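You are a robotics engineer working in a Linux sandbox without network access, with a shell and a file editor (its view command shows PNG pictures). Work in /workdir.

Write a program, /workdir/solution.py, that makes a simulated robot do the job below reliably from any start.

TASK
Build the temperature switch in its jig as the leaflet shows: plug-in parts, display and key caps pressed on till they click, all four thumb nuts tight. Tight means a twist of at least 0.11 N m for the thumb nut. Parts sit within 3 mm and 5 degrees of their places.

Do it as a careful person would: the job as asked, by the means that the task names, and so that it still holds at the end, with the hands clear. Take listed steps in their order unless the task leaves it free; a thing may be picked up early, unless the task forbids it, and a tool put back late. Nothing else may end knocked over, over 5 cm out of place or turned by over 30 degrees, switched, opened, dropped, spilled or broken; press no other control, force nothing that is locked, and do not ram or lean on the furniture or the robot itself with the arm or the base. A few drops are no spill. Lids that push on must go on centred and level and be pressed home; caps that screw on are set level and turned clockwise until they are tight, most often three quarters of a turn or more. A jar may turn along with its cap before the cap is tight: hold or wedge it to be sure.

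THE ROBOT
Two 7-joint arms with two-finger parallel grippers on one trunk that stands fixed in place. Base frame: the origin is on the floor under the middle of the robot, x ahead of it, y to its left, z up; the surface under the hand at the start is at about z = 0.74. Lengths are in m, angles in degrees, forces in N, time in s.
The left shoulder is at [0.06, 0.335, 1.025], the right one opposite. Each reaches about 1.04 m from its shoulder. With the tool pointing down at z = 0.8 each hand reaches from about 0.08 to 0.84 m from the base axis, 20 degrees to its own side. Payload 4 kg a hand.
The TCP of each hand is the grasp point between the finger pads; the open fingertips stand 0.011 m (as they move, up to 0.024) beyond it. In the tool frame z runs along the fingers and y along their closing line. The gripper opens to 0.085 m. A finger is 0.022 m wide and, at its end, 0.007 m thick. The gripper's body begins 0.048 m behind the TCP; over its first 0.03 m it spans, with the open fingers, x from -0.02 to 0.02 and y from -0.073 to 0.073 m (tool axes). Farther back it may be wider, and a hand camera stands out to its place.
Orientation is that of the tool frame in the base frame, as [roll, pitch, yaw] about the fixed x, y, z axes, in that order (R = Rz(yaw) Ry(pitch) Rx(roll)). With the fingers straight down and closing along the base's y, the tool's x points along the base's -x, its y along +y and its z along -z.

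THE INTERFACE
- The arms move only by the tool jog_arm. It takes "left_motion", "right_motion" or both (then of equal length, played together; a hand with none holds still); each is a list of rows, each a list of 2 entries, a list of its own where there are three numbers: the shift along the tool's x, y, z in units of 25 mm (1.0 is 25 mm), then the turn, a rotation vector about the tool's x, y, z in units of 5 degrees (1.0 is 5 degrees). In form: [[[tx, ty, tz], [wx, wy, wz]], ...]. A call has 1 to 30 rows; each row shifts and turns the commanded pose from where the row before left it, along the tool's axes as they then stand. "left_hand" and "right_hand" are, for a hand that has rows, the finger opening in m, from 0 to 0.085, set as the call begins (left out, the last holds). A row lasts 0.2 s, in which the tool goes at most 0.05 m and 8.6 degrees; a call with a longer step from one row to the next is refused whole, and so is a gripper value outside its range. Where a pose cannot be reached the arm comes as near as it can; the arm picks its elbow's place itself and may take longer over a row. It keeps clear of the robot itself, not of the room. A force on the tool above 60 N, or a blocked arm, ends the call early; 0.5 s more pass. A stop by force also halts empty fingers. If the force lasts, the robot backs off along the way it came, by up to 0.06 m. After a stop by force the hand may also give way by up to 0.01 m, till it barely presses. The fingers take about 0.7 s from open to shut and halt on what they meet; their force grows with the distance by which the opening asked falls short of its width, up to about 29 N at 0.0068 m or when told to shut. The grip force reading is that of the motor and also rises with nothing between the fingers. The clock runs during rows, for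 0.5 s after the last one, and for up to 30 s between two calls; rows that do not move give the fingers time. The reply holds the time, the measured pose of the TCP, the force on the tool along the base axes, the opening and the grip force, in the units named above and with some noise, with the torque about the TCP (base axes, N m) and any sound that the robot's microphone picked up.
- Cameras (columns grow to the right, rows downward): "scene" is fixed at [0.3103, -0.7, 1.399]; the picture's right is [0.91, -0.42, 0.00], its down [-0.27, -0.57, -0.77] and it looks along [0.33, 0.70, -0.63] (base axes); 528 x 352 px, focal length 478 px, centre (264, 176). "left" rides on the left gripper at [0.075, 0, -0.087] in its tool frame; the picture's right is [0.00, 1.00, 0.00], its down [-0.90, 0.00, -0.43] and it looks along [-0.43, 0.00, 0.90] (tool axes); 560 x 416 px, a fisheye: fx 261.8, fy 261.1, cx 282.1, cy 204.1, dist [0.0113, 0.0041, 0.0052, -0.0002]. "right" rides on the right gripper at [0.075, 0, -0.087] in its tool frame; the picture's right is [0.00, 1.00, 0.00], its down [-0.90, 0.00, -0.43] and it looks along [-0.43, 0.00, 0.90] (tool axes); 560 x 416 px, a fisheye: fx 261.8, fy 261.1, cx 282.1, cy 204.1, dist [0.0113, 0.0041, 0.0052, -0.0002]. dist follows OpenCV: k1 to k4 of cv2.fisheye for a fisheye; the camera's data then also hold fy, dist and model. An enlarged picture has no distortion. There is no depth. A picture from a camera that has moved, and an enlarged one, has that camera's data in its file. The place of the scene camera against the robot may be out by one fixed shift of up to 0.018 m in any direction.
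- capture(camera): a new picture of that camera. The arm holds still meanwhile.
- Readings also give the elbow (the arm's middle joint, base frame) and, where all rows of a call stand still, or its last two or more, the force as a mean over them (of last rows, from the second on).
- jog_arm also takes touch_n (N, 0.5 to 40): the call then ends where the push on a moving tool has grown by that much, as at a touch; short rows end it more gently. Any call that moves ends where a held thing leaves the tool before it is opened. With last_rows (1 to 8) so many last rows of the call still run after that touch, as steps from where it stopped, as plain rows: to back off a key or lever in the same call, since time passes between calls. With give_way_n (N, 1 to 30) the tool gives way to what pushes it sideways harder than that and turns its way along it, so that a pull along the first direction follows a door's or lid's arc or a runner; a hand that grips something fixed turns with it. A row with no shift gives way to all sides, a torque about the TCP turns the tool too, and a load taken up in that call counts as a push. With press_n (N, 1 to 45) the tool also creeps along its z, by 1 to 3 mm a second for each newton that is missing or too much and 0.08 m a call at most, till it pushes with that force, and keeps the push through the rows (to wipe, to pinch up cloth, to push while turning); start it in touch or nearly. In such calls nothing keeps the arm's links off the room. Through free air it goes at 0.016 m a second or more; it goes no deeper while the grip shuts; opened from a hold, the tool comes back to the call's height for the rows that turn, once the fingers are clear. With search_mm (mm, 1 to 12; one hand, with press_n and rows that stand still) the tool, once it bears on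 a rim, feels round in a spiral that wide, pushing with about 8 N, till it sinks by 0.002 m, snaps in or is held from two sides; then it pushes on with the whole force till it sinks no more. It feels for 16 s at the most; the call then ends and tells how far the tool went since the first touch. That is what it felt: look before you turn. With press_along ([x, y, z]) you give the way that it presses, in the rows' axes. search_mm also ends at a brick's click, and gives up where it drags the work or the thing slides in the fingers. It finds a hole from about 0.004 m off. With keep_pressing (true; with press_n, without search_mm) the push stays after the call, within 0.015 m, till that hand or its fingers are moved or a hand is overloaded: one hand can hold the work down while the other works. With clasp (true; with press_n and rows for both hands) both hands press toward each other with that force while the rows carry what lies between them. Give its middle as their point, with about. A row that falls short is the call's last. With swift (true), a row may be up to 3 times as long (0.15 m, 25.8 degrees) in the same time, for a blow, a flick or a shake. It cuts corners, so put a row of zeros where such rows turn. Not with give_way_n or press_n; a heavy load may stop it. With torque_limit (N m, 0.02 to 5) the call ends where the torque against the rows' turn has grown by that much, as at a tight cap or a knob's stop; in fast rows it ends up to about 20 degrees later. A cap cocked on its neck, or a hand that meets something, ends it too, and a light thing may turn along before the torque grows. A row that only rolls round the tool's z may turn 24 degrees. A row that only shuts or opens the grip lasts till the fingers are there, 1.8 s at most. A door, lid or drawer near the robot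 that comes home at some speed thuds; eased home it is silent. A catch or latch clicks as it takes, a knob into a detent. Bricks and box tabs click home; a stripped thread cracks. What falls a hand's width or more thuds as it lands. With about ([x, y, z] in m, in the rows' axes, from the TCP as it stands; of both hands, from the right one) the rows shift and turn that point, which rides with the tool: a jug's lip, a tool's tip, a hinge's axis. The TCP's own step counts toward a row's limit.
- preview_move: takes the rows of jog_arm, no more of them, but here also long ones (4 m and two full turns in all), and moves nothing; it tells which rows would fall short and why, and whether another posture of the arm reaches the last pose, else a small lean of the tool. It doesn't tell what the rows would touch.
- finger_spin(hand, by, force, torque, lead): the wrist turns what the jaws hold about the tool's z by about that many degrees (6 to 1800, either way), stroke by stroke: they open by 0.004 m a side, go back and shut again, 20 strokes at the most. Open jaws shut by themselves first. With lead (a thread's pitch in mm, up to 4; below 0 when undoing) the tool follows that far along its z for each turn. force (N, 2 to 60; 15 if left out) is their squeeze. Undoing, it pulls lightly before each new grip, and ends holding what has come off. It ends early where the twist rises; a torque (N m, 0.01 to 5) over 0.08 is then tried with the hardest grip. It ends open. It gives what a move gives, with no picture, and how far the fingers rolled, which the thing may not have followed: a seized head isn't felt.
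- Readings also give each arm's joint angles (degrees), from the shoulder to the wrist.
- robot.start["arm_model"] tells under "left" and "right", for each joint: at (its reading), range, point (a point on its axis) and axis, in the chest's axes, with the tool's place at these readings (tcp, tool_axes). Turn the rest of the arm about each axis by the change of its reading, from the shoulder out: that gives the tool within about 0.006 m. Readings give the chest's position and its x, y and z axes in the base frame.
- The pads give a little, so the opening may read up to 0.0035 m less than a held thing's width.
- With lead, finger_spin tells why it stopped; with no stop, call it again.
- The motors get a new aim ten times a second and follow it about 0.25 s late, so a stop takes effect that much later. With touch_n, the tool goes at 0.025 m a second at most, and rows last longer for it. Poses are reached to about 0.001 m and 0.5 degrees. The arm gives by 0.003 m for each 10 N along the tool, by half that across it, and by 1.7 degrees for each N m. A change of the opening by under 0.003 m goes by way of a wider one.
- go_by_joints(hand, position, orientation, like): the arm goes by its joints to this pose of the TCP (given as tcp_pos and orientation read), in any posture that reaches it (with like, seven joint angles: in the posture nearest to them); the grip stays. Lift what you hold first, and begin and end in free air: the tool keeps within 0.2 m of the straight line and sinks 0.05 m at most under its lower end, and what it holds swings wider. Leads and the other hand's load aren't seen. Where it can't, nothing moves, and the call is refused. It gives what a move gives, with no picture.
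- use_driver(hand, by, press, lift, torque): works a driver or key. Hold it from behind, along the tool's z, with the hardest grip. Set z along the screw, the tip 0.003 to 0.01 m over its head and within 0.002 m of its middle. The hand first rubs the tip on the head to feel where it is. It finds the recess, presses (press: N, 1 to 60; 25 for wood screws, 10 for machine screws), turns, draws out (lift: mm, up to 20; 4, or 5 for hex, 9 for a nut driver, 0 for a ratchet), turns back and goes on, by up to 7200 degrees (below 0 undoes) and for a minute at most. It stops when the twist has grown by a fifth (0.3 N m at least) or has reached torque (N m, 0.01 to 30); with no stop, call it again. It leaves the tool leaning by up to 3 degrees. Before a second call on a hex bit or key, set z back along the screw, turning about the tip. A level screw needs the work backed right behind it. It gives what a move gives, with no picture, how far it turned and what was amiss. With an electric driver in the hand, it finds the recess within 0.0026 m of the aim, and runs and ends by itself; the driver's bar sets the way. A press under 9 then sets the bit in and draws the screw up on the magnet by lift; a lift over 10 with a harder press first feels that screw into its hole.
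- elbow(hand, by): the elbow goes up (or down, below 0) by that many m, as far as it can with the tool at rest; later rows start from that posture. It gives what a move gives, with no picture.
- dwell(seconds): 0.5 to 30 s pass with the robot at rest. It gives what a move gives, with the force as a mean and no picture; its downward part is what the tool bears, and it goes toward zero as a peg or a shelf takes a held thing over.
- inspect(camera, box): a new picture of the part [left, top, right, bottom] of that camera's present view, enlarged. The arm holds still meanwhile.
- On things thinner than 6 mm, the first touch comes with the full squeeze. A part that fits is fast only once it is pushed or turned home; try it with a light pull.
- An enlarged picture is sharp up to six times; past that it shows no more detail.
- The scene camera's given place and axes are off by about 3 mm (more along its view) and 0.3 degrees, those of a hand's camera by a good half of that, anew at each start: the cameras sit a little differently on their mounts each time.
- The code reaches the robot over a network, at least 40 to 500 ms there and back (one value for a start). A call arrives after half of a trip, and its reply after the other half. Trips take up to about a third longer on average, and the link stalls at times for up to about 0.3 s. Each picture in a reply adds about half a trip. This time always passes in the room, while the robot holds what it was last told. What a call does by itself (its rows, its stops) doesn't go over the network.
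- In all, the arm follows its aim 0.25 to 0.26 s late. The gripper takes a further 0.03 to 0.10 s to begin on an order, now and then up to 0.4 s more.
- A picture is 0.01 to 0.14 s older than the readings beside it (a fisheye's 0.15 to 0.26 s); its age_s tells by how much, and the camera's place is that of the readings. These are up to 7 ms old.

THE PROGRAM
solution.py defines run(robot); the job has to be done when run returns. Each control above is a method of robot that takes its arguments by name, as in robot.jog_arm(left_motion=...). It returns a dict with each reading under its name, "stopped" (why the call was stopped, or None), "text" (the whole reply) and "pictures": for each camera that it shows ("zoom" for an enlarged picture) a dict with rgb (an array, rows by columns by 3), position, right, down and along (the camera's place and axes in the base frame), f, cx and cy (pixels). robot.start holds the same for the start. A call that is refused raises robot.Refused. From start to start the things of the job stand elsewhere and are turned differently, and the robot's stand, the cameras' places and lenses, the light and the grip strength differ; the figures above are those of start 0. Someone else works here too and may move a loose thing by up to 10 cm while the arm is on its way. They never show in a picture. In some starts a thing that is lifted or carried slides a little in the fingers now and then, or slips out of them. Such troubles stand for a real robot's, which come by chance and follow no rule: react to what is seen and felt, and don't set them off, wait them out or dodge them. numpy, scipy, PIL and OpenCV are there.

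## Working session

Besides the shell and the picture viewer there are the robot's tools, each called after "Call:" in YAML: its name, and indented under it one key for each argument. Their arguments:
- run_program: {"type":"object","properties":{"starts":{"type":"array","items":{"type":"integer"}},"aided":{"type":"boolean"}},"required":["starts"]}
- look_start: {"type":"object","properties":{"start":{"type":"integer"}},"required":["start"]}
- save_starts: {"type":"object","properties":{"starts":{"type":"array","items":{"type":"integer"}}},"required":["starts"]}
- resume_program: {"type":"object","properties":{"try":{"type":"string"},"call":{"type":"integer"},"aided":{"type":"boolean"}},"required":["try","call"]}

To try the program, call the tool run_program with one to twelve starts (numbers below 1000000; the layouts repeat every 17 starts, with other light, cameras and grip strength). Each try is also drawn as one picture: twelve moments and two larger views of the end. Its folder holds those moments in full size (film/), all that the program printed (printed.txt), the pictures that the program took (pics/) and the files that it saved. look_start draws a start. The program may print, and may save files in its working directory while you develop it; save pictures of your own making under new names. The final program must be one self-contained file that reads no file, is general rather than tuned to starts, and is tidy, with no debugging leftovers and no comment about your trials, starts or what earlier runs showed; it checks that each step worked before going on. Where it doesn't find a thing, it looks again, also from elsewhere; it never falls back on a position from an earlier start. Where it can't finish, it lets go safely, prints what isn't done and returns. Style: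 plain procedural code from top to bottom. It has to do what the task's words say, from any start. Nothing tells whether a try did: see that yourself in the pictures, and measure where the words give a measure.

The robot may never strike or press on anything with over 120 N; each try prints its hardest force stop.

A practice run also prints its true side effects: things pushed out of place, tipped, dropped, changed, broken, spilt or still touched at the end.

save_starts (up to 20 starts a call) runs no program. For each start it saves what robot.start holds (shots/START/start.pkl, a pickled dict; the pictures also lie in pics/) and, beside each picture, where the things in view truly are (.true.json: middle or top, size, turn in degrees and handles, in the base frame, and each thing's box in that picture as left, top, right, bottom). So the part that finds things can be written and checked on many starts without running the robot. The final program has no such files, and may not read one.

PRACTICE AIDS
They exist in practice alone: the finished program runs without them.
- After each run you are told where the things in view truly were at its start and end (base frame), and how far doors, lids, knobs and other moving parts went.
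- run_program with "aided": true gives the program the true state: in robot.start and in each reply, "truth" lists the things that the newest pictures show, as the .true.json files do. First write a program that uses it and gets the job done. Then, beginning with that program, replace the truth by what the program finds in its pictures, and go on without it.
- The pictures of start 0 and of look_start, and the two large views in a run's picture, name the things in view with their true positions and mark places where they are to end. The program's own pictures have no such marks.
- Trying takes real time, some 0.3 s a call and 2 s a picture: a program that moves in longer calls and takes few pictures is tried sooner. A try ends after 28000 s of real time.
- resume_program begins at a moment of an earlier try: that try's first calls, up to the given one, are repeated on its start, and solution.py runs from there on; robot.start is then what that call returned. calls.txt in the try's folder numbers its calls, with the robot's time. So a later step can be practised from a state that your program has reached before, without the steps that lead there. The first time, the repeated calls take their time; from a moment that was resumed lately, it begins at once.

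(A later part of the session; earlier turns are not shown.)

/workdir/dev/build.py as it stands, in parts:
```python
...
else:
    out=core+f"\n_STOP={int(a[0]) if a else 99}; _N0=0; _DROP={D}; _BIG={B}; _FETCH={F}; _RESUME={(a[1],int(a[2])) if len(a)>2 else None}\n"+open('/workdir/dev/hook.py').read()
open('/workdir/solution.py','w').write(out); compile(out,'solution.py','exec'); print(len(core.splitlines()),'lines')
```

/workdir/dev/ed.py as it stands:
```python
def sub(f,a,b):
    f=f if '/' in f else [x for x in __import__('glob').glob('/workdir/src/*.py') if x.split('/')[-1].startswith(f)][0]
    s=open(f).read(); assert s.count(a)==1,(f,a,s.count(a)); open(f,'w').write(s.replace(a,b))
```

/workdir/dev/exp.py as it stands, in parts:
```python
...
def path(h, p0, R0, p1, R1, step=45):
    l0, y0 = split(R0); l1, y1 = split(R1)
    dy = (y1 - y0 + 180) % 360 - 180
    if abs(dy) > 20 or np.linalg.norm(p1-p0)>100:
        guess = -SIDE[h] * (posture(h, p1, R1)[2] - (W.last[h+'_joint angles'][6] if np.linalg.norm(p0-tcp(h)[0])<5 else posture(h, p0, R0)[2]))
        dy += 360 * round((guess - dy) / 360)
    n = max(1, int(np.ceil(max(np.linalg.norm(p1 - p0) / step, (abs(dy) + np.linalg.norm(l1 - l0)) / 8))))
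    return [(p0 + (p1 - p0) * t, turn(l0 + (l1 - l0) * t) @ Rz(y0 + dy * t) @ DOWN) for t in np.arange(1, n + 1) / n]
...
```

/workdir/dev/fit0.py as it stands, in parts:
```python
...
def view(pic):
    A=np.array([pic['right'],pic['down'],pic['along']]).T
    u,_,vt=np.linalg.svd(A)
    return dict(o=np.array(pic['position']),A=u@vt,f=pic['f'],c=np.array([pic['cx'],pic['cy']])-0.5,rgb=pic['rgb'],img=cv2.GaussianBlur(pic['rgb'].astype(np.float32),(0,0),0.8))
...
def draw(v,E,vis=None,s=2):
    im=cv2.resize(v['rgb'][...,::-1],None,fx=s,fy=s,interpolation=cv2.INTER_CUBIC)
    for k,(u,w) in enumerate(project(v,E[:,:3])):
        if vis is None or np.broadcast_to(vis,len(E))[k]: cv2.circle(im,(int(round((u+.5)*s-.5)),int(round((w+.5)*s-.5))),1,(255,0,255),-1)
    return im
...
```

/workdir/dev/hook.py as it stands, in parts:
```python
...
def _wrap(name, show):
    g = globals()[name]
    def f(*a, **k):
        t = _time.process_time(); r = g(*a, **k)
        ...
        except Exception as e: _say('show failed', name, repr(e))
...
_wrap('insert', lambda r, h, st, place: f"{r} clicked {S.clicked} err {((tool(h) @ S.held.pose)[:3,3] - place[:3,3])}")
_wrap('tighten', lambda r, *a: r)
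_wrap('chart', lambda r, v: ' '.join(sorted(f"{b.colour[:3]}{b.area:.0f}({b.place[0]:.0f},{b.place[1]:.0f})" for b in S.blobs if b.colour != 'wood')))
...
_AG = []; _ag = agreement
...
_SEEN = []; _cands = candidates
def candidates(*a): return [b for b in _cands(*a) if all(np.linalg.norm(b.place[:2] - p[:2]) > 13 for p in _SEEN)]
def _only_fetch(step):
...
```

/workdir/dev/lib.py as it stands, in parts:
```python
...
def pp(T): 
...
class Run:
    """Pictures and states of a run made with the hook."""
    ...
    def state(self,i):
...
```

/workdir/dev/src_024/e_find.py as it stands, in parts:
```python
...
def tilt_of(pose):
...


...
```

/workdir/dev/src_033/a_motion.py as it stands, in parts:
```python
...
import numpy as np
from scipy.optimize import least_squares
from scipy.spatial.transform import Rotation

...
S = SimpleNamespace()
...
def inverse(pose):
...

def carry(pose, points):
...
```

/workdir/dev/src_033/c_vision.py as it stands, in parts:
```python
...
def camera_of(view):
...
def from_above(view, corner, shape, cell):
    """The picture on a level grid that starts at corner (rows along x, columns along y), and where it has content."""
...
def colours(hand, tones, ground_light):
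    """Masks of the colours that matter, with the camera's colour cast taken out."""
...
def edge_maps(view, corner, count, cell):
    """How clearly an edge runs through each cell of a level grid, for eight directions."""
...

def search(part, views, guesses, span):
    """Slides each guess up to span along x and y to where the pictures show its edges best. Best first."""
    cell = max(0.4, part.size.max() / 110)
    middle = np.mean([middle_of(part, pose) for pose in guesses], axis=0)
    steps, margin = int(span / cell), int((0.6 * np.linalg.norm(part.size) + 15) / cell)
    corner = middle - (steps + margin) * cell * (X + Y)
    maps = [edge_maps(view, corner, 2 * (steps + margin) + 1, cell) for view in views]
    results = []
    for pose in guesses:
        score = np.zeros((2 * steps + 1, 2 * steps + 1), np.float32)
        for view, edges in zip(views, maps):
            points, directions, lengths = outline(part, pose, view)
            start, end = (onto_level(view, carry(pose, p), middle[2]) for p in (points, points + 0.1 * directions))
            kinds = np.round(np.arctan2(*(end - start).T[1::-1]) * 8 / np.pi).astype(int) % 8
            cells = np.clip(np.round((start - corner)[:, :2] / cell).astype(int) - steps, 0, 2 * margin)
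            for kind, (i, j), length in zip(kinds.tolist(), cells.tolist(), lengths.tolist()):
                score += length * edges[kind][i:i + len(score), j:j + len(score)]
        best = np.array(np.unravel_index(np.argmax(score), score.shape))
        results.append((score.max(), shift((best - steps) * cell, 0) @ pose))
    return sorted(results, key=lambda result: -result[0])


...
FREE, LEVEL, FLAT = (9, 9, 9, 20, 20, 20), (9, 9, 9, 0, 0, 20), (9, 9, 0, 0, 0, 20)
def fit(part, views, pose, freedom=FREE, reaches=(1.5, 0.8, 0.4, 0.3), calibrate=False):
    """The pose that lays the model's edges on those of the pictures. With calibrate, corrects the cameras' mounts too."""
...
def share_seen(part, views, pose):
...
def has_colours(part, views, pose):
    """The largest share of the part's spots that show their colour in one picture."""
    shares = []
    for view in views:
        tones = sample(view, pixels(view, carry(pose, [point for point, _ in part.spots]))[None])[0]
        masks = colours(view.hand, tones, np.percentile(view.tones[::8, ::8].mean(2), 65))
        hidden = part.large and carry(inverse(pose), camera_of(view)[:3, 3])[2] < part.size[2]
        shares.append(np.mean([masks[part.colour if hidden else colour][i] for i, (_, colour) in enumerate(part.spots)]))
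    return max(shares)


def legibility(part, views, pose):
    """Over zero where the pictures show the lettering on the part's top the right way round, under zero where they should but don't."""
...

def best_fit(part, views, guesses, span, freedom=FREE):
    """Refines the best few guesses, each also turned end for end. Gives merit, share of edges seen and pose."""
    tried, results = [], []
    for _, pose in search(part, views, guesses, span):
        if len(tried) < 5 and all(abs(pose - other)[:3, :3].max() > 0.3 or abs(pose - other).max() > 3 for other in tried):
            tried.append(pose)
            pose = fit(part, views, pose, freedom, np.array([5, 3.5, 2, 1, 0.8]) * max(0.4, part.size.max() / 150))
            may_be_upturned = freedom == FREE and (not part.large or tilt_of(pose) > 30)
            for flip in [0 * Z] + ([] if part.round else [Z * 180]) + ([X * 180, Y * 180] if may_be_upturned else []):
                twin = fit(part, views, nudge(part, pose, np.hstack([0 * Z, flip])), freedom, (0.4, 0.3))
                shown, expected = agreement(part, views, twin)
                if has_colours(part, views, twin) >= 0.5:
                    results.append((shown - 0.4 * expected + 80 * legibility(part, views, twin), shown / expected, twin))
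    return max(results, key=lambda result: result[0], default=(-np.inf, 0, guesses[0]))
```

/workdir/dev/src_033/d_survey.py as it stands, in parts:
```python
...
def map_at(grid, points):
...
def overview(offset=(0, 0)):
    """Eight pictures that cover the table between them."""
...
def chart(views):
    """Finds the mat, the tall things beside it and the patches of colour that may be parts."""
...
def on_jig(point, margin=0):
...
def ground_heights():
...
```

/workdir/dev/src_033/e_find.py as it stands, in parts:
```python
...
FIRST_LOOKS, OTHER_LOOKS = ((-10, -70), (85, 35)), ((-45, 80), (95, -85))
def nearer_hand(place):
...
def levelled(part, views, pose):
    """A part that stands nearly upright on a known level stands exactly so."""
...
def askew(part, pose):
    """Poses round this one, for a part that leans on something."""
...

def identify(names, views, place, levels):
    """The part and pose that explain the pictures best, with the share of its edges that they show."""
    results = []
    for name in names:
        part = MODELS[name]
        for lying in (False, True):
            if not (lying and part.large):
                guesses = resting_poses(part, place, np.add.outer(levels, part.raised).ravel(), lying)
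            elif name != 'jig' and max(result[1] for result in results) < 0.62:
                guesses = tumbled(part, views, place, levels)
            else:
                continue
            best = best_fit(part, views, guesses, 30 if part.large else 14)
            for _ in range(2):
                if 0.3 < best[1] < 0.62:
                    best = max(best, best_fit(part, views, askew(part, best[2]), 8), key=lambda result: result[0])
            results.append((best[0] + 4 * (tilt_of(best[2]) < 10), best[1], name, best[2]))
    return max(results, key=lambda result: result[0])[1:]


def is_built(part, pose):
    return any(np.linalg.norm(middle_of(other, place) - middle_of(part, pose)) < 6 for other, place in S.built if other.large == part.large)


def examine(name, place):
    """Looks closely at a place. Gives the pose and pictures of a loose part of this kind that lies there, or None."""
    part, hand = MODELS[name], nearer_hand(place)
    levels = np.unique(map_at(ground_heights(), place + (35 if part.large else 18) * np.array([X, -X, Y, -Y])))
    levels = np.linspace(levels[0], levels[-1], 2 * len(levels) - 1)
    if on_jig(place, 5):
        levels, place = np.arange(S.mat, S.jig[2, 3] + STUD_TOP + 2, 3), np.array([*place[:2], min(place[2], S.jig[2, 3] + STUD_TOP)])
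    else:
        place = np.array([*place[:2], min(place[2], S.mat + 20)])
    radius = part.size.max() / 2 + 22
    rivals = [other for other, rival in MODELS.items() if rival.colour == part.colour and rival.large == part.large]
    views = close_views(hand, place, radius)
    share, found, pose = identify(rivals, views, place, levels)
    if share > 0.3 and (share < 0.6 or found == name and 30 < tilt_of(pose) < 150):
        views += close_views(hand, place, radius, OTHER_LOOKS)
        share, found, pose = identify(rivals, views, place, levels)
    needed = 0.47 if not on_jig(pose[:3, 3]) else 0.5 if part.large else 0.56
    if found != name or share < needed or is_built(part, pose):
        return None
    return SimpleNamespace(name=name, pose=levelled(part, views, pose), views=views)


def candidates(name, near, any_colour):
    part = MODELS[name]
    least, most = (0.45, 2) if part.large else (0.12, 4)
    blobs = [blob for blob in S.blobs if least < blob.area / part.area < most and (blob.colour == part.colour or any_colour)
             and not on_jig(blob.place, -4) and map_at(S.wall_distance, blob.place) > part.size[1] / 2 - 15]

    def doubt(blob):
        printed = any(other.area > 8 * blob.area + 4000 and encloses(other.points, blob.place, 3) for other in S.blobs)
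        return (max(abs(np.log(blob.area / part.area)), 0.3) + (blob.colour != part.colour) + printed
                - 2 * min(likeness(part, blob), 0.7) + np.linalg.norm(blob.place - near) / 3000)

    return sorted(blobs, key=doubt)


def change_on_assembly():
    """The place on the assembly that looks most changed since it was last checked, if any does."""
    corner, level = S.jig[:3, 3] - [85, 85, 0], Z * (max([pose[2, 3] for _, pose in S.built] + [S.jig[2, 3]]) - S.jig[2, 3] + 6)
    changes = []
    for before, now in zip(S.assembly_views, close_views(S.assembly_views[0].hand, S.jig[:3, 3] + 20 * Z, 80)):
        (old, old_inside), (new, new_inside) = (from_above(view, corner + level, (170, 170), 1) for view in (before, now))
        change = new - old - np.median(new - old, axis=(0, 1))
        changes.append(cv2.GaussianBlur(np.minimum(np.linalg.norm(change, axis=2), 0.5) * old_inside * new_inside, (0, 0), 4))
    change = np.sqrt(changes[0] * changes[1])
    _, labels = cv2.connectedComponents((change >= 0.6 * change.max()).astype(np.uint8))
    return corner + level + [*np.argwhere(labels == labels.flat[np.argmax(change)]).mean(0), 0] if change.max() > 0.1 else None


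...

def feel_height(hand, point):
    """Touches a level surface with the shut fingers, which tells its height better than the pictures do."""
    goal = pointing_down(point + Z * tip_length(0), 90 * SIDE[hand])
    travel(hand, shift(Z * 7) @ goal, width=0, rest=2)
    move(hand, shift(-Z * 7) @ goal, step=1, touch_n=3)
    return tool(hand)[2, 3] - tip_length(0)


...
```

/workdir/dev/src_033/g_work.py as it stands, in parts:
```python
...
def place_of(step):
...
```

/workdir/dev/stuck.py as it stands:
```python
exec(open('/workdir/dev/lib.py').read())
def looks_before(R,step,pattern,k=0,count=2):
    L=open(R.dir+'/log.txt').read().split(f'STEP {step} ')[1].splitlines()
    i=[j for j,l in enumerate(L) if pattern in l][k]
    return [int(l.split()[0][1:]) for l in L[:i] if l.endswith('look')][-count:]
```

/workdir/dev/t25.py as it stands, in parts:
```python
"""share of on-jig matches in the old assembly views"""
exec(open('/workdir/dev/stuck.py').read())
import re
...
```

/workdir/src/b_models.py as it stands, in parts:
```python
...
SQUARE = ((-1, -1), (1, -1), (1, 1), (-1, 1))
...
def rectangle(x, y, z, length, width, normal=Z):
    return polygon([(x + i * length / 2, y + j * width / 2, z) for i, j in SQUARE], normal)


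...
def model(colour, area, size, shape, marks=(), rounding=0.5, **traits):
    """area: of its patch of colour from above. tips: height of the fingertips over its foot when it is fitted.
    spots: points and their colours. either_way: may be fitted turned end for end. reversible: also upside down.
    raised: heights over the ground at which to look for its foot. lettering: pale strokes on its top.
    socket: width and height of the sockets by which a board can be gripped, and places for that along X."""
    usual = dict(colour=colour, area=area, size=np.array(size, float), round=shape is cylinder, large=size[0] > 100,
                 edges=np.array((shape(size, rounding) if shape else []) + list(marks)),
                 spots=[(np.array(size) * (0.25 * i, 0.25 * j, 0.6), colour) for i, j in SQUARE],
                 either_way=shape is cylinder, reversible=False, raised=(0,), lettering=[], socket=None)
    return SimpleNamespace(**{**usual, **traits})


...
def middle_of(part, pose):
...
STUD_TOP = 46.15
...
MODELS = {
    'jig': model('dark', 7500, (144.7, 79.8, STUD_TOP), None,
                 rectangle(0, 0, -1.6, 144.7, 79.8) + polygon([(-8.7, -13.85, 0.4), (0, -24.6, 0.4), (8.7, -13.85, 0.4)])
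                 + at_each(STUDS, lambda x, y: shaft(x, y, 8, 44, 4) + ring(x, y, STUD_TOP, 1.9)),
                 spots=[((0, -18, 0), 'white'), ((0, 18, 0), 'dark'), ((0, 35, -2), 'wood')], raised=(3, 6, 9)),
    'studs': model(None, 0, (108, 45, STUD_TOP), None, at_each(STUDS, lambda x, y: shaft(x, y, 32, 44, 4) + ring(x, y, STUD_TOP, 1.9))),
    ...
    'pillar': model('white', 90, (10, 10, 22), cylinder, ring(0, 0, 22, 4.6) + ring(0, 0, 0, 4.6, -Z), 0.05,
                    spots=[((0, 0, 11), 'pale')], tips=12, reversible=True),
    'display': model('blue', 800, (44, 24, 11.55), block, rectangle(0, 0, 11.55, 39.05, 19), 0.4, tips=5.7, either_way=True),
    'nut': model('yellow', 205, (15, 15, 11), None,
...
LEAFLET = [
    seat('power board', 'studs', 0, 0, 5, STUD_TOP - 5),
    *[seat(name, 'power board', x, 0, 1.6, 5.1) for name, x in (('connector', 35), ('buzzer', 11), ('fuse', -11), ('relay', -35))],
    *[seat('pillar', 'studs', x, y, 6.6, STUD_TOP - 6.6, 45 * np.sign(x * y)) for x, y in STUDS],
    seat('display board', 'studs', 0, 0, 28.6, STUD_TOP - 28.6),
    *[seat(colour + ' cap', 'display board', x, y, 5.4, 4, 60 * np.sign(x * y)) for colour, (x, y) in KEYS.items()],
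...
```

```bash
cd /workdir; cp -r src dev/src_034; cat > /tmp/e.py <<'E'
exec(open('/workdir/dev/ed.py').read())
sub('a_',"from scipy.optimize import least_squares\n","from scipy import ndimage\n")
s=open('/workdir/src/e_find.py').read()
a=s.index('def examine(name'); b=s.index('def candidates(')
s=s[:a]+'''def is_loose(part, pose, share):
    """Whether the match is good enough. On the assembly it has to show edges that were not there when that was last checked."""
    if not on_jig(pose[:3, 3]):
        return share > 0.47
    before = share_seen(part, S.assembly_views, fit(part, S.assembly_views, pose, (0.5, 0.5, 0.5, 1, 1, 1), (0.8, 0.4)))
    built = any(np.linalg.norm(middle_of(other, place) - middle_of(part, pose)) < 6 for other, place in S.built if other.large == part.large)
    return share > max(0.5, 0 if part.large else before + 0.29) and not built


def examine(name, place):
    """Looks closely at a place. Gives the pose and pictures of a loose part of this kind that lies there, or None."""
    part, hand = MODELS[name], nearer_hand(place)
    levels = np.unique(map_at(ground_heights(), place + (35 if part.large else 18) * np.array([X, -X, Y, -Y])))
    levels, highest = np.linspace(levels[0], levels[-1], 2 * len(levels) - 1), S.mat + 20
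    rivals = [other for other, rival in MODELS.items() if rival.colour == part.colour and rival.large == part.large]
    if on_jig(place, 12):
        highest = S.jig[2, 3] + STUD_TOP
        levels, rivals = np.arange(S.mat, highest + 2, 3), rivals if part.large or not on_jig(place) else [name]
    place, radius = np.array([*place[:2], min(place[2], highest)]), part.size.max() / 2 + 22
    views = close_views(hand, place, radius)
    share, found, pose = identify(rivals, views, place, levels)
    if share > 0.3 and (share < 0.6 or found == name and 30 < tilt_of(pose) < 150):
        views += close_views(hand, place, radius, OTHER_LOOKS)
        share, found, pose = identify(rivals, views, place, levels)
    if found != name or not is_loose(part, pose, share):
        return None
    return SimpleNamespace(name=name, pose=levelled(part, views, pose), views=views)


'''+s[b:]
a=s.index('def is_built('); b=s.index('def is_loose(')
s=s[:a]+s[b:]
a=s.index('def change_on_assembly('); b=s.index('def feel_height(')
s=s[:a]+'''def changes_on_assembly():
    """The places on and round the assembly that look changed from two sides since it was last checked, the largest first."""
    if not S.assembly_views:
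        return []
    views = close_views(S.assembly_views[0].hand, S.jig[:3, 3] + 20 * Z, 80)
    corner, change = S.jig[:3, 3] - [85, 85, 0], np.ones((170, 170, 14))
    for level, (before, now) in product(range(14), zip(S.assembly_views, views)):
        (old, old_inside), (new, new_inside) = (from_above(view, corner + 4 * level * Z, (170, 170), 1) for view in (before, now))
        difference = np.linalg.norm(new - old - np.median(new - old, axis=(0, 1)), axis=2)
        change[..., level] *= cv2.GaussianBlur(np.minimum(difference, 0.5) * old_inside * new_inside, (0, 0), 3) ** 0.5
    labels, _ = ndimage.label(change > max(0.1, 0.7 * change.max()))
    largest = 1 + np.argsort(-np.bincount(labels.ravel())[1:])[:2]
    return [corner + np.argwhere(labels == label).mean(0) * [1, 1, 4] for label in largest]


def likely_places(name, near, hint):
    """Where a loose part may lie: at the hint or on the chart, then on the assembly, then on new charts made from other places."""
    if hint is None:
        yield from candidates(name, near, False)[:8 if S.chart_is_new else 2]
    else:
        yield hint
        yield from changes_on_assembly()
    for again, offset in enumerate(((0, 0), (-50, 60), (40, -50), (-40, -25), (45, 35))):
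        chart(overview(offset))
        yield from candidates(name, near, again > 1)[:8]
        yield from changes_on_assembly()


def find(name, near, hint=None):
    return next(filter(None, (examine(name, place) for place in likely_places(name, near, hint))), None)


'''+s[b:]
s=s.replace("    return sorted(blobs, key=doubt)","    return [blob.place for blob in sorted(blobs, key=doubt)]")
open('/workdir/src/e_find.py','w').write(s)
sub('c_',"""        hidden = part.large and carry(inverse(pose), camera_of(view)[:3, 3])[2] < part.size[2]
        shares.append(np.mean([masks[part.colour if hidden else colour][i] for""","""        from_behind = carry(inverse(pose), camera_of(view)[:3, 3])[2] < part.size[2]
        shares.append(np.mean([masks[part.back if from_behind else colour][i] for""")
sub('b_',"""    spots: points and their colours. either_way""","""    spots: points and their colours. back: their colour from behind. either_way""")
sub('b_',"for i, j in SQUARE],\n                 either_way=shape","for i, j in SQUARE], back=colour,\n                 either_way=shape")
sub('b_',"spots=[((0, 0, 11), 'pale')], tips=12","spots=[((0, 0, 11), 'pale')], back='pale', tips=12")
sub('b_',"0.4, tips=5.7, either_way=True)","0.4, back='grey', tips=5.7, either_way=True)")
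sub('/workdir/dev/hook.py',"if all(np.linalg.norm(b.place[:2] - p[:2]) > 13","if all(np.linalg.norm(b[:2] - p[:2]) > 13")
sub('/workdir/dev/hook.py',"_wrap('tighten'","_wrap('changes_on_assembly', lambda r: r)\n_wrap('is_loose', lambda r, part, pose, share: f'{r} {share:.2f} last {_AG[-1]}')\n_wrap('tighten'")
E
python3 /tmp/e.py; grep -n least_squares src/*.py; grep -n "S.chart_is_new" src/*.py
cat > dev/t26.py <<'E'
"""change places for recorded pictures"""
exec(open('/workdir/dev/stuck.py').read())
for name,step,k in (('034_start49',14,1),('034_start8',12,2)):
    R=Run(name); R.state(step)
    ns=looks_before(R,step,'identify',k,4)[:2]; print(name,ns)
    vs=[R.view(n) for n in ns]; close_views=lambda *a: vs
    t=time.time(); print(changes_on_assembly(),time.time()-t)
# consecutive steps
for name in ('033_start53','033_start55','033_start62'):
    R=Run(name)
    for i in range(19):
        R.state(i+1); new=S.assembly_views; R.state(i)
        if new[0].hand!=S.assembly_views[0].hand: continue
        close_views=lambda *a: new
        P=middle_of(MODELS[LEAFLET[i].name],place_of(LEAFLET[i]))
        print(name,i,LEAFLET[i].name,[(p-P).round(0) for p in changes_on_assembly()])
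E
python3 dev/t26.py
```

```text
src/d_survey.py:78:    S.chart_is_new = True
src/e_find.py:140:        yield from candidates(name, near, False)[:8 if S.chart_is_new else 2]
src/g_work.py:49:    S.chart_is_new = False
034_start49 [1010, 1013]
[] 0.3074510097503662
034_start8 [483, 485]
[array([595.45,  -4.18, 803.13]), array([588.84,  -4.12, 768.77])] 0.2955949306488037
033_start53 3 fuse [array([ 1., -0., -0.])]
033_start53 4 relay [array([ 0., -1.,  0.]), array([-77.,  30.,  -4.])]
033_start53 5 pillar [array([-86.,  87., -12.]), array([ 3.,  0., -8.])]
033_start53 6 pillar [array([ 0., -2., -8.])]
033_start53 7 pillar [array([ 1.,  0., -8.]), array([ -5., -17.,  12.])]
033_start53 11 yellow cap [array([ 1., -2., -6.]), array([-95., -26., -30.])]
033_start53 12 blue cap [array([ 1., -2., -6.])]
033_start53 17 nut [array([-0., -2., -7.]), array([  1., -11., -32.])]
033_start55 0 power board [array([ 1., -1., 12.]), array([-1., 82., 23.])]
033_start55 1 connector [array([ 0., -1., -1.]), array([-4., 44.,  2.])]
033_start55 2 buzzer [array([ 0., -1., -2.]), array([ -0., -14.,  12.])]
033_start55 3 fuse [array([ 1., -0., -1.])]
033_start55 4 relay [array([ 0., -0.,  1.])]
033_start55 6 pillar [array([ 0., -2., -5.])]
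033_start55 7 pillar [array([ 1., -2., -6.])]
033_start55 8 pillar [array([32., 85., -2.]), array([ 0., -0., -7.])]
033_start55 11 yellow cap [array([ -0.,  -2., -11.]), array([-67., -27., -35.])]
033_start55 12 blue cap [array([  3.,  -4., -13.]), array([ 33., -35., -35.])]
033_start55 13 red cap [array([ 1., -3., -8.])]
033_start55 14 display [array([-2., -2., -9.]), array([-64.,  -8., -26.])]
033_start55 17 nut [array([-1., -2., -6.]), array([ -1., -14., -31.])]
033_start55 18 nut [array([-0., -1., -7.])]
033_start62 3 fuse [array([ 0., -0., -2.])]
033_start62 4 relay [array([ 0., -0.,  1.])]
033_start62 6 pillar [array([ 0., -1., -5.])]
033_start62 11 yellow cap [array([ 2., -2., -5.])]
033_start62 12 blue cap [array([ 0., -2., -5.])]
033_start62 13 red cap [array([ 1., -3., -8.])]
033_start62 14 display [array([-1., -1., -9.])]
033_start62 16 nut [array([ 0., -0., -6.]), array([ 38.,  13., -40.])]
033_start62 17 nut [array([-1., -1., -6.]), array([ 16., -49., -46.])]
033_start62 18 nut [array([-0.,  0., -6.])]
```

```bash
cd /workdir; cat > /tmp/e.py <<'E'
exec(open('/workdir/dev/ed.py').read())
sub('e_',"""    labels, _ = ndimage.label(change > max(0.1, 0.7 * change.max()))
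    largest = 1 + np.argsort(-np.bincount(labels.ravel())[1:])[:2]
    return [corner + np.argwhere(labels == label).mean(0) * [1, 1, 4] for label in largest]
""","""    places, (x, y) = [], np.indices((170, 170))
    while len(places) < 3 and change.max() > 0.1:
        peak, labels = np.unravel_index(np.argmax(change), change.shape), ndimage.label(change > 0.7 * change.max())[0]
        places.append(corner + np.argwhere(labels == labels[peak]).mean(0) * [1, 1, 4])
        change[np.hypot(x - peak[0], y - peak[1]) < 28] = 0
    return places
""")
sub('e_',"the largest first","the clearest first")
E
python3 /tmp/e.py; sed -i "s/('034_start49',14,1),('034_start8',12,2)/('034_start49',14,2),('034_start8',12,3)/" dev/t26.py; python3 dev/t26.py | sed 's/array//g'
cat > /tmp/v.py <<'E'
exec(open('/workdir/dev/stuck.py').read())
ims=[]
for name,step,k,cnt,nm,place in (('034_start49',14,2,2,'display',(630,105,765)),('034_start8',12,3,2,'blue cap',(583,-46,790)),('034_start8',12,4,4,'blue cap',(583,-46,790)),('034_start13',18,2,2,'nut',(588,56,800))):
    R=Run(name); R.state(step)
    vs=[R.view(n) for n in looks_before(R,step,'identify',k,cnt)]
    sh,nm,pose=identify([nm],vs,np.array(place,float),np.arange(S.mat,S.jig[2,3]+STUD_TOP+2,3))
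    print(name,sh,pp(pose),middle_of(MODELS[nm],pose),is_loose(MODELS[nm],pose,sh),[(t['name'],t['centre'],t.get('tilt')) for t in vs[0].truth if np.linalg.norm(np.array(t['centre'])*1000-place)<25])
    for v in vs[-2:]: ims.append(draw(v,[(MODELS[nm],pose)],1.0,420))
cv2.imwrite('/tmp/a.png',np.vstack([np.hstack(ims[0::2]),np.hstack(ims[1::2])]))
E
python3 /tmp/v.py
```

```text
034_start49 [1041, 1043]
[([627.72,  99.35, 766.68]), ([627.7 ,  92.07, 769.59]), ([603.75,  79.1 , 786.6 ])] 0.32859158515930176
034_start8 [505, 507]
[([583.1 , -47.32, 787.94]), ([ 597.38, -112.67,  770.07]), ([625.75, -61.78, 801.48])] 0.363677978515625
033_start53 3 fuse [([ 1., -0., -0.]), ([-9., 28., -4.]), ([  0., -29., -12.])]
033_start53 4 relay [([-77.,  30.,  -4.]), ([ 0., -1.,  0.]), ([-64.,  12.,  14.])]
033_start53 5 pillar [([-86.,  87., -12.]), ([ 3.,  1., -6.]), ([17., 79., 26.])]
033_start53 6 pillar [([ 0., -2., -8.]), ([ 29., -18., -12.]), ([ 56., -24.,  26.])]
033_start53 7 pillar [([ 1.,  0., -8.]), ([ 17., -30.,  30.]), ([-20., -64., -10.])]
033_start53 11 yellow cap [([ 1., -2., -6.]), ([-95., -26., -30.]), ([ 2., 47., -8.])]
033_start53 12 blue cap [([ 1., -2., -6.]), ([-20.,  15., -33.]), ([ 34., -82., -35.])]
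033_start53 17 nut [([-0., -2., -7.]), ([ 18., -55., -13.]), ([ 13., -65., -15.])]
033_start55 0 power board [([ 1., -1., 12.]), ([ -0., -10.,  12.]), ([  4., -23.,  13.])]
033_start55 1 connector [([ 0., -1., -1.]), ([-0., 45., -1.]), ([-1., 78., -5.])]
033_start55 2 buzzer [([ 0., -1., -2.]), ([-1., 38.,  6.]), ([38., 30., 35.])]
033_start55 3 fuse [([ 1., -0., -1.]), ([38., 12., 32.]), ([-10.,  28.,  -6.])]
033_start55 4 relay [([ 0., -0.,  1.]), ([  1., -27.,  30.]), ([34., -3., 31.])]
033_start55 6 pillar [([ 0., -2., -5.]), ([ 31., -86.,  -6.]), ([ 24., -57.,  -7.])]
033_start55 7 pillar [([ 1., -2., -6.]), ([ 16., -85.,  28.]), ([  16., -103.,   24.])]
033_start55 8 pillar [([ 24.,  43., -10.]), ([32., 85., -2.]), ([ 0., -0., -6.])]
033_start55 11 yellow cap [([-67., -27., -35.]), ([ -2.,  -3., -14.]), ([28., 13.,  8.])]
033_start55 12 blue cap [([  3.,  -4., -13.]), ([ 30., -51., -32.]), ([ 28., -69., -29.])]
033_start55 13 red cap [([ 1., -3., -8.]), ([ 21., -63.,   7.]), ([-33.,  11., -34.])]
033_start55 14 display [([-2., -2., -9.]), ([-64.,  -8., -26.]), ([-51.,   1., -24.])]
033_start55 17 nut [([-1., -2., -6.]), ([ 24., -77., -11.]), ([ 25., -31., -12.])]
033_start55 18 nut [([-0., -1., -7.]), ([-20., -34., -40.]), ([  -7., -113.,  -43.])]
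033_start62 3 fuse [([ 0., -0., -2.]), ([35., 19., 29.]), ([ -4., -29.,  35.])]
033_start62 4 relay [([ 0., -0.,  1.]), ([  1., -28.,  13.]), ([  0., -61.,   4.])]
033_start62 6 pillar [([ 0., -1., -5.]), ([ 47., -12., -13.]), ([ 57., -81.,  27.])]
033_start62 11 yellow cap [([ 2., -2., -5.]), ([ 13., -28., -36.]), ([  2.,  40., -10.])]
033_start62 12 blue cap [([ 0., -2., -5.]), ([ 47., -65.,   5.]), ([ 75., -68.,   7.])]
033_start62 13 red cap [([ 1., -3., -8.]), ([   0., -116.,  -22.]), ([ 15., -25., -38.])]
033_start62 14 display [([-1., -1., -9.]), ([ -1., -20., -14.]), ([ 21., -34., -32.])]
033_start62 16 nut [([ 0., -0., -6.]), ([ 38.,  13., -40.]), ([-22.,  56., -18.])]
033_start62 17 nut [([-1., -1., -6.]), ([ 17., -46., -43.]), ([ 32., -84., -10.])]
033_start62 18 nut [([-0.,  0., -6.]), ([-32., -42.,  -6.]), ([ -9., -62.,  -8.])]
034_start49 0.4978114245657564 [623.18  91.94 762.06] tilt 89.5 yaw 90.5 [617.4   91.89 762.11] False [('display module', [0.636, 0.112, 0.76], 169)]
034_start8 0.7077087203424501 [578.6  -50.57 795.88] tilt 110.9 yaw 129.6 [582.89 -47.07 793.77] True [('display board', [0.59, -0.029, 0.79], 0), ('buzzer', [0.591, -0.041, 0.771], 0), ('key cap', [0.583, -0.047, 0.794], 113), ('key cap', [0.579, -0.063, 0.797], 0)]
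034_start8 0.6035135186639018 [578.55 -50.4  796.46] tilt 114.5 yaw -37.2 [582.83 -47.12 794.  ] False [('display board', [0.59, -0.029, 0.79], 0), ('buzzer', [0.591, -0.041, 0.771], 0), ('key cap', [0.583, -0.047, 0.794], 113), ('key cap', [0.579, -0.063, 0.797], 0)]
034_start13 0.5545477199917138 [578.44  56.66 789.02] tilt 17.5 yaw 12.9 [579.23  55.21 794.26] False [('key cap', [0.603, 0.055, 0.797], 0), ('key cap', [0.58, 0.055, 0.797], 0)]
```

View /tmp/a.png

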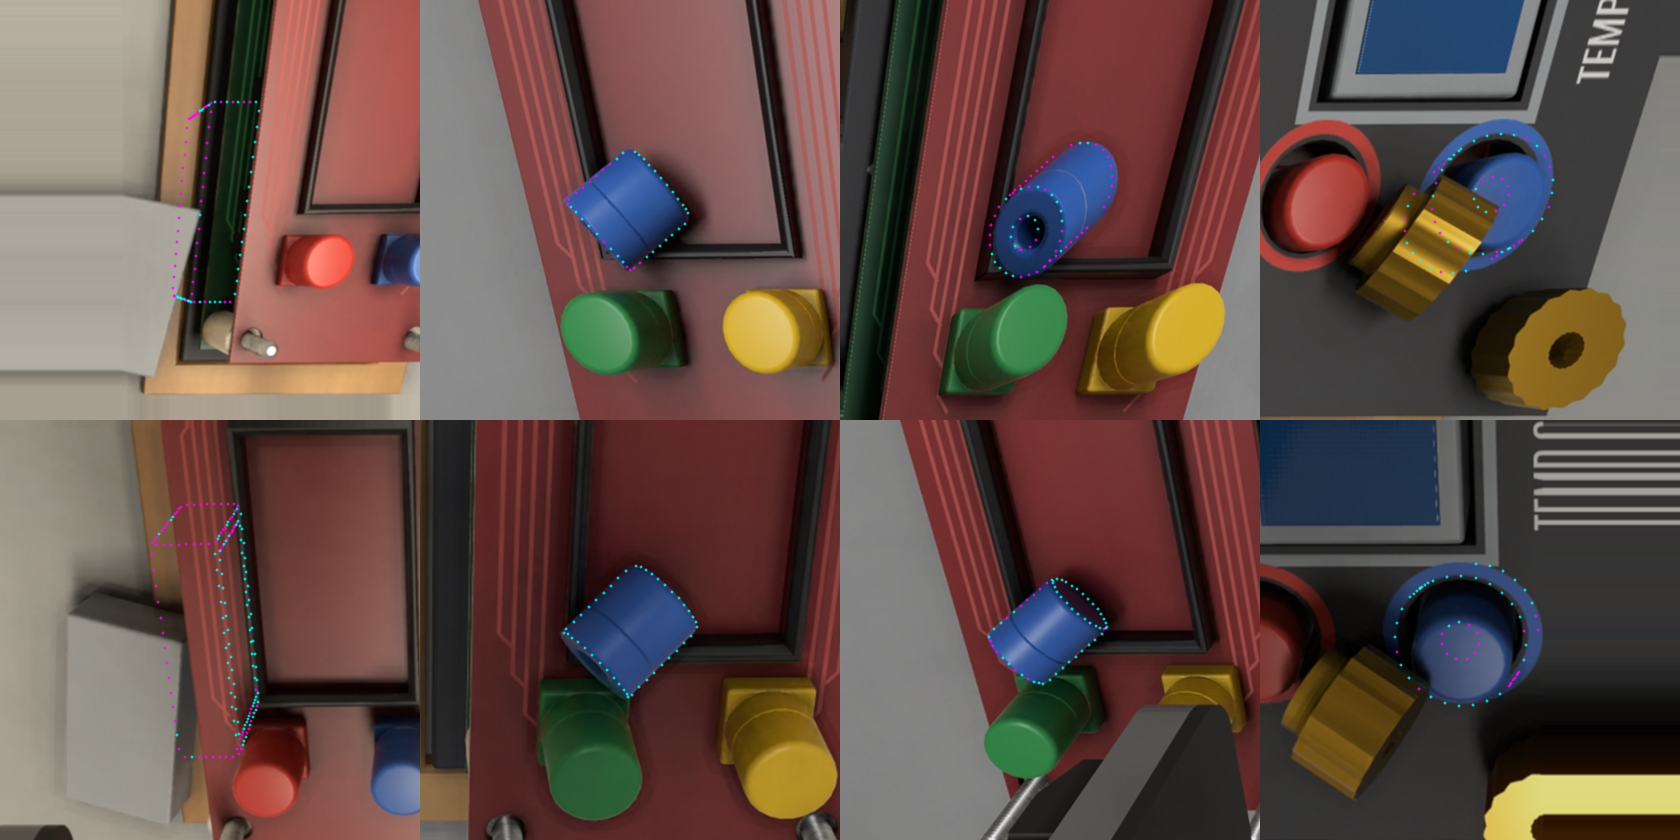

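```bash
cd /workdir; cat > dev/t27.py <<'E'
exec(open('/workdir/dev/stuck.py').read())
def peaks(views,blur=3):
    corner, change = S.jig[:3, 3] - [85, 85, 0], np.ones((170, 170, 14))
    for level, (before, now) in product(range(14), zip(S.assembly_views, views)):
        (old, old_inside), (new, new_inside) = (from_above(view, corner + 4 * level * Z, (170, 170), 1) for view in (before, now))
        difference = np.linalg.norm(new - old - np.median(new - old, axis=(0, 1)), axis=2)
        change[..., level] *= cv2.GaussianBlur(np.minimum(difference, 0.5) * old_inside * new_inside, (0, 0), blur) ** 0.5
    places, (x, y) = [], np.indices((170, 170))
    while len(places) < 4:
        peak, labels = np.unravel_index(np.argmax(change), change.shape), ndimage.label(change > 0.7 * change.max())[0]
        places.append((change.max(),corner + np.argwhere(labels == labels[peak]).mean(0) * [1, 1, 4]))
        change[np.hypot(x - peak[0], y - peak[1]) < 28] = 0
    return places
for name,step,k in (('034_start49',14,2),('034_start8',12,3)):
    R=Run(name); R.state(step)
    vs=[R.view(n) for n in looks_before(R,step,'identify',k,4)[:2]]
    print(name,[(round(a,2),p.round(0).tolist()) for a,p in peaks(vs)])
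real={}; spur=[]
for d in sorted(glob.glob('/workdir/runs/033_*')+glob.glob('/workdir/runs/022_*')):
    R=Run(os.path.basename(d))
    for i in range(1,19):
        try: R.state(i+1); new=S.assembly_views; R.state(i)
        except Exception: continue
        if MODELS[LEAFLET[i].name].large or not S.assembly_views or new[0].hand!=S.assembly_views[0].hand: continue
        P=middle_of(MODELS[LEAFLET[i].name],place_of(LEAFLET[i])); pk=peaks(new)
        r=[(round(float(a),2),j,int(np.linalg.norm((p-P)[:2])),int(p[2]-P[2])) for j,(a,p) in enumerate(pk) if np.linalg.norm((p-P)[:2])<12]
        real.setdefault(LEAFLET[i].name,[]).append(r[0] if r else None)
        spur.append(max([round(float(a),2) for a,p in pk if np.linalg.norm((p-P)[:2])>12 and on_jig(p)],default=0))
for k,v in real.items(): print(k,v[:16])
print(sorted(spur))
E
timeout 560 python3 dev/t27.py
```

```text
034_start49 [(np.float64(0.39), [628.0, 99.0, 767.0]), (np.float64(0.39), [628.0, 92.0, 770.0]), (np.float64(0.29), [604.0, 79.0, 787.0]), (np.float64(0.27), [628.0, 48.0, 803.0])]
034_start8 [(np.float64(0.49), [583.0, -47.0, 788.0]), (np.float64(0.34), [597.0, -113.0, 770.0]), (np.float64(0.23), [626.0, -62.0, 801.0]), (np.float64(0.23), [570.0, 13.0, 761.0])]
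fuse [(0.48, 0, 0, -1), (0.48, 1, 0, -1), (0.48, 1, 1, 0), (0.48, 0, 1, 0), (0.48, 0, 1, -1), (0.48, 0, 0, -1), (0.48, 0, 0, 0), (0.48, 0, 0, -1), (0.48, 0, 0, -1)]
relay [(0.5, 0, 0, 0), (0.5, 0, 1, 0), (0.5, 1, 0, 0), (0.5, 0, 0, 0), (0.5, 0, 0, 0), (0.5, 0, 0, 0), (0.5, 0, 1, 0), (0.5, 0, 0, 0), (0.5, 0, 0, 0)]
pillar [(0.38, 0, 1, -3), (0.43, 0, 1, -7), None, (0.39, 0, 0, -6), (0.38, 0, 0, -7), (0.4, 0, 2, -2), (0.43, 0, 2, -8), (0.35, 0, 1, -6), (0.38, 0, 2, -6), (0.4, 0, 3, -2), (0.43, 0, 2, -6), (0.36, 0, 1, -5), (0.39, 1, 2, -5), (0.41, 0, 2, -7), (0.38, 0, 0, -8), (0.4, 0, 1, -4)]
yellow cap [(0.44, 0, 3, -15), (0.44, 1, 0, -5), (0.45, 0, 1, -4), (0.45, 0, 2, -5), (0.45, 0, 2, -5), (0.45, 1, 3, -13), (0.44, 0, 1, -5), (0.45, 0, 0, -4), (0.44, 0, 1, -3), (0.44, 0, 2, -4)]
display [(0.5, 0, 1, -9), (0.5, 0, 2, -9), (0.5, 0, 2, -8), (0.5, 0, 1, -8), (0.5, 0, 2, -8), (0.5, 0, 1, -8), (0.5, 0, 1, -9), (0.5, 0, 2, -9), (0.5, 0, 2, -9), (0.5, 0, 1, -8), (0.5, 0, 1, -9)]
nut [(0.49, 0, 1, -6), (0.5, 0, 2, -6), (0.5, 0, 1, -5), (0.5, 0, 0, -5), (0.5, 0, 0, -5), (0.5, 0, 2, -8), (0.5, 1, 1, -6), (0.5, 0, 2, -6), (0.5, 0, 3, -8), (0.5, 0, 1, -6), (0.5, 0, 2, -6), (0.49, 0, 1, -6), (0.5, 0, 1, -5), (0.49, 0, 1, -6), (0.49, 1, 6, -18), (0.49, 0, 0, -7)]
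connector [(0.48, 0, 1, -1), (0.48, 0, 1, -1), (0.48, 0, 1, 0), (0.48, 0, 0, -1), (0.48, 0, 0, -1), (0.48, 0, 1, -1)]
buzzer [(0.43, 0, 0, -1), (0.44, 0, 0, -2), (0.41, 0, 1, -1), (0.42, 0, 0, -2), (0.45, 0, 0, -2), (0.42, 0, 0, -1), (0.44, 0, 0, -1)]
blue cap [(0.4, 0, 2, -4), (0.41, 0, 3, -7), (0.4, 0, 2, -5), (0.39, 0, 2, -6), (0.41, 0, 4, -12), (0.4, 0, 2, -6), (0.42, 0, 7, -14), (0.4, 0, 2, -4), (0.41, 0, 3, -9), (0.41, 0, 1, -4), (0.4, 0, 3, -9)]
red cap [(0.43, 0, 2, -9), (0.42, 0, 2, -8), (0.43, 0, 2, -9), (0.43, 0, 2, -7), (0.42, 0, 2, -8), (0.42, 0, 2, -8), (0.42, 0, 2, -9), (0.43, 0, 7, -9), (0.42, 0, 2, -8), (0.42, 0, 3, -10)]
green cap [(0.45, 0, 2, -7), (0.42, 0, 4, -10)]
[0.09, 0.1, 0.13, 0.14, 0.14, 0.15, 0.15, 0.15, 0.16, 0.16, 0.16, 0.16, 0.17, 0.17, 0.17, 0.18, 0.18, 0.19, 0.19, 0.19, 0.19, 0.19, 0.19, 0.2, 0.2, 0.2, 0.2, 0.21, 0.21, 0.21, 0.22, 0.22, 0.22, 0.22, 0.23, 0.23, 0.23, 0.23, 0.23, 0.23, 0.23, 0.23, 0.24, 0.24, 0.24, 0.24, 0.24, 0.24, 0.24, 0.25, 0.25, 0.25, 0.25, 0.25, 0.25, 0.26, 0.26, 0.26, 0.26, 0.26, 0.27, 0.27, 0.27, 0.27, 0.27, 0.27, 0.27, 0.28, 0.28, 0.28, 0.28, 0.28, 0.28, 0.28, 0.28, 0.28, 0.28, 0.29, 0.29, 0.29, 0.29, 0.29, 0.29, 0.29, 0.29, 0.3, 0.3, 0.3, 0.3, 0.31, 0.31, 0.31, 0.31, 0.32, 0.32, 0.32, 0.32, 0.32, 0.32, 0.32, 0.33, 0.33, 0.33, 0.34, 0.34, 0.34, 0.34, 0.34, 0.34, 0.34, 0.35, 0.35, 0.36, 0.36, 0.37, 0.38, 0.38, 0.39, 0.39, 0.39, 0.4, 0.41, 0.42, 0.42, 0.43, 0.43, 0.45, 0.48, 0.49, 0.49, 0.49, 0.5, 0.5, 0.5]
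```

```bash
cd /workdir; sed -i 's/cv2.GaussianBlur(np.minimum(difference, 0.5) \* old_inside \* new_inside, (0, 0), blur)/cv2.GaussianBlur(cv2.erode(np.minimum(difference, 0.5) * old_inside * new_inside, disc(2)), (0, 0), 2)/' dev/t27.py; timeout 560 python3 dev/t27.py
```

```text
034_start49 [(np.float64(0.32), [628.0, 128.0, 758.0]), (np.float64(0.27), [631.0, 88.0, 766.0]), (np.float64(0.15), [508.0, -13.0, 783.0]), (np.float64(0.12), [652.0, 110.0, 759.0])]
034_start8 [(np.float64(0.49), [583.0, -47.0, 787.0]), (np.float64(0.27), [596.0, -113.0, 769.0]), (np.float64(0.09), [594.0, -74.0, 757.0]), (np.float64(0.09), [626.0, -66.0, 796.0])]
fuse [(0.48, 0, 0, -1), (0.48, 1, 0, -3), (0.47, 1, 1, -1), (0.48, 0, 1, -1), (0.48, 0, 1, -2), (0.47, 0, 0, -2), (0.48, 0, 0, -1), (0.48, 0, 0, -2), (0.47, 0, 1, -1)]
relay [(0.5, 0, 0, 0), (0.5, 0, 1, 0), (0.5, 1, 0, 0), (0.5, 0, 0, 0), (0.5, 0, 0, 0), (0.5, 0, 0, 0), (0.5, 0, 1, 0), (0.5, 0, 0, 0), (0.5, 0, 0, 0)]
pillar [(0.2, 0, 1, -13), (0.29, 0, 3, -14), (0.16, 3, 8, -12), (0.19, 0, 1, -13), (0.2, 0, 0, -11), (0.2, 0, 2, -12), (0.28, 0, 3, -14), (0.14, 0, 5, -9), (0.16, 0, 4, -11), (0.2, 0, 0, -12), (0.27, 0, 3, -13), (0.18, 0, 4, -11), (0.16, 2, 2, -11), (0.27, 0, 5, -12), (0.2, 0, 1, -11), (0.23, 0, 2, -14)]
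yellow cap [(0.31, 0, 3, -25), (0.31, 1, 2, -11), (0.33, 0, 2, -10), (0.35, 0, 4, -11), (0.33, 1, 3, -12), (0.37, 1, 3, -13), (0.33, 0, 3, -12), (0.33, 0, 3, -9), (0.32, 0, 2, -7), (0.31, 0, 5, -10)]
display [(0.5, 0, 2, -7), (0.5, 0, 2, -7), (0.5, 0, 2, -7), (0.5, 0, 1, -7), (0.5, 0, 2, -7), (0.5, 0, 1, -7), (0.5, 0, 2, -8), (0.5, 0, 2, -8), (0.5, 0, 2, -8), (0.5, 0, 1, -7), (0.5, 0, 1, -8)]
nut [(0.48, 0, 1, -4), (0.5, 0, 2, -5), (0.5, 0, 0, -3), (0.5, 0, 0, -4), (0.5, 0, 0, -4), (0.5, 0, 1, -6), (0.48, 1, 1, -4), (0.5, 0, 1, -5), (0.5, 0, 2, -7), (0.5, 0, 1, -4), (0.49, 0, 2, -5), (0.47, 0, 1, -5), (0.49, 0, 1, -4), (0.49, 0, 1, -5), (0.49, 1, 1, -4), (0.49, 0, 1, -5)]
connector [(0.45, 0, 1, 0), (0.46, 0, 1, 0), (0.46, 0, 1, 1), (0.46, 0, 1, 0), (0.45, 0, 1, 1), (0.47, 0, 1, 0)]
buzzer [(0.34, 0, 1, -10), (0.37, 0, 2, -9), (0.31, 0, 2, -9), (0.35, 0, 1, -10), (0.4, 0, 2, -10), (0.34, 0, 1, -9), (0.32, 0, 2, -10)]
blue cap [(0.22, 0, 0, 6), (0.2, 1, 2, -2), (0.25, 0, 5, 1), (0.19, 0, 2, -8), (0.16, 1, 5, -5), (0.24, 0, 1, 7), (0.25, 0, 6, 4), (0.24, 0, 3, -1), (0.24, 1, 5, -2), (0.24, 0, 4, 0), (0.2, 0, 2, -5)]
red cap [(0.29, 0, 2, -14), (0.27, 0, 0, -10), (0.23, 0, 0, -14), (0.3, 0, 0, -13), (0.25, 0, 0, -11), (0.29, 0, 0, -12), (0.25, 0, 1, -16), (0.27, 0, 0, -13), (0.26, 0, 0, -13), (0.22, 0, 3, -18)]
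green cap [(0.33, 0, 3, -16), (0.26, 0, 6, -10)]
[0.02, 0.02, 0.03, 0.03, 0.03, 0.03, 0.04, 0.04, 0.04, 0.04, 0.05, 0.05, 0.05, 0.05, 0.05, 0.05, 0.05, 0.05, 0.05, 0.05, 0.05, 0.05, 0.06, 0.06, 0.06, 0.06, 0.06, 0.06, 0.06, 0.07, 0.07, 0.07, 0.07, 0.07, 0.07, 0.07, 0.07, 0.07, 0.07, 0.07, 0.07, 0.08, 0.08, 0.08, 0.08, 0.08, 0.08, 0.08, 0.08, 0.08, 0.08, 0.08, 0.08, 0.08, 0.08, 0.08, 0.08, 0.09, 0.09, 0.09, 0.09, 0.09, 0.09, 0.09, 0.09, 0.09, 0.09, 0.09, 0.1, 0.1, 0.1, 0.1, 0.11, 0.11, 0.11, 0.11, 0.11, 0.11, 0.11, 0.11, 0.11, 0.11, 0.12, 0.12, 0.12, 0.12, 0.12, 0.12, 0.12, 0.12, 0.12, 0.13, 0.13, 0.13, 0.13, 0.13, 0.13, 0.13, 0.13, 0.13, 0.13, 0.14, 0.15, 0.15, 0.15, 0.16, 0.16, 0.16, 0.16, 0.17, 0.17, 0.18, 0.2, 0.21, 0.22, 0.22, 0.22, 0.23, 0.24, 0.24, 0.26, 0.27, 0.29, 0.34, 0.46, 0.46, 0.48, 0.5, 0.5, 0.5, 0.5, 0.5, 0.5, 0.5]
```

```bash
cd /workdir; cat > /tmp/e.py <<'E'
exec(open('/workdir/dev/ed.py').read())
sub('c_','''def search(part, views, guesses, span):
    """Slides each guess up to span along x and y to where the pictures show its edges best. Best first."""''',
'''def search(part, views, guesses, span, earlier=()):
    """Slides each guess up to span along x and y to where the pictures show its edges best, and earlier ones don't. Best first."""''')
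sub('c_','''    maps = [edge_maps(view, corner, 2 * (steps + margin) + 1, cell) for view in views]
''','''    views, weights = [*views, *earlier], [1] * len(views) + [-len(views) / 4] * len(earlier)
    maps = [edge_maps(view, corner, 2 * (steps + margin) + 1, cell) for view in views]
''')
sub('c_',"for view, edges in zip(views, maps):","for view, edges, weight in zip(views, maps, weights):")
sub('c_',"cells.tolist(), lengths.tolist()):","cells.tolist(), (weight * lengths).tolist()):")
sub('c_',"def best_fit(part, views, guesses, span, freedom=FREE):","def best_fit(part, views, guesses, span, freedom=FREE, earlier=()):")
sub('c_',"for _, pose in search(part, views, guesses, span):","for _, pose in search(part, views, guesses, span, earlier):")
sub('c_',"""                    results.append((shown - 0.4 * expected + 80 * legibility(part, views, twin), shown / expected, twin))""",
"""                    by_chance = max(0.4, 0.25 + 0.5 * share_seen(part, earlier, twin))
                    results.append((shown - by_chance * expected + 80 * legibility(part, views, twin), shown / expected, twin))""")
sub('e_',"""        part = MODELS[name]
        for lying in""","""        part = MODELS[name]
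        earlier = S.assembly_views if on_jig(place, 12) and not part.large else ()
        for lying in""")
sub('e_',"30 if part.large else 14)","30 if part.large else 14, FREE, earlier)")
sub('e_',"askew(part, best[2]), 8), key","askew(part, best[2]), 8, FREE, earlier), key")
sub('e_','''On the assembly it has to show edges that were not there when that was last checked."""''','''On the assembly it has to show new edges, or else the table is searched first."""''')
sub('e_',"""    return share > max(0.5, 0 if part.large else before + 0.29) and not built""","""    return not built and share > 0.5 and (part.large or share > before + 0.29 or S.chart_is_new and share > max(0.56, before + 0.1))""")
E
python3 /tmp/e.py; python3 /tmp/v.py; (timeout 1500 python3 dev/t25.py > /tmp/t25b.txt 2>&1 &)
```

```text
034_start49 0.715924974127682 [637.06 111.66 764.39] tilt 169.0 yaw -100.4 [635.95 111.69 758.72] True [('display module', [0.636, 0.112, 0.76], 169)]
034_start8 0.7077087203424156 [578.6  -50.57 795.88] tilt 110.9 yaw -50.4 [582.89 -47.07 793.77] True [('display board', [0.59, -0.029, 0.79], 0), ('buzzer', [0.591, -0.041, 0.771], 0), ('key cap', [0.583, -0.047, 0.794], 113), ('key cap', [0.579, -0.063, 0.797], 0)]
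034_start8 0.5841804207568109 [578.62 -50.47 796.63] tilt 114.2 yaw -59.0 [582.86 -47.11 794.21] False [('display board', [0.59, -0.029, 0.79], 0), ('buzzer', [0.591, -0.041, 0.771], 0), ('key cap', [0.583, -0.047, 0.794], 113), ('key cap', [0.579, -0.063, 0.797], 0)]
034_start13 0.8352910169452578 [596.22  57.22 803.02] tilt 72.2 yaw -105.4 [591.65  59.78 804.7 ] True [('key cap', [0.603, 0.055, 0.797], 0), ('key cap', [0.58, 0.055, 0.797], 0)]
```

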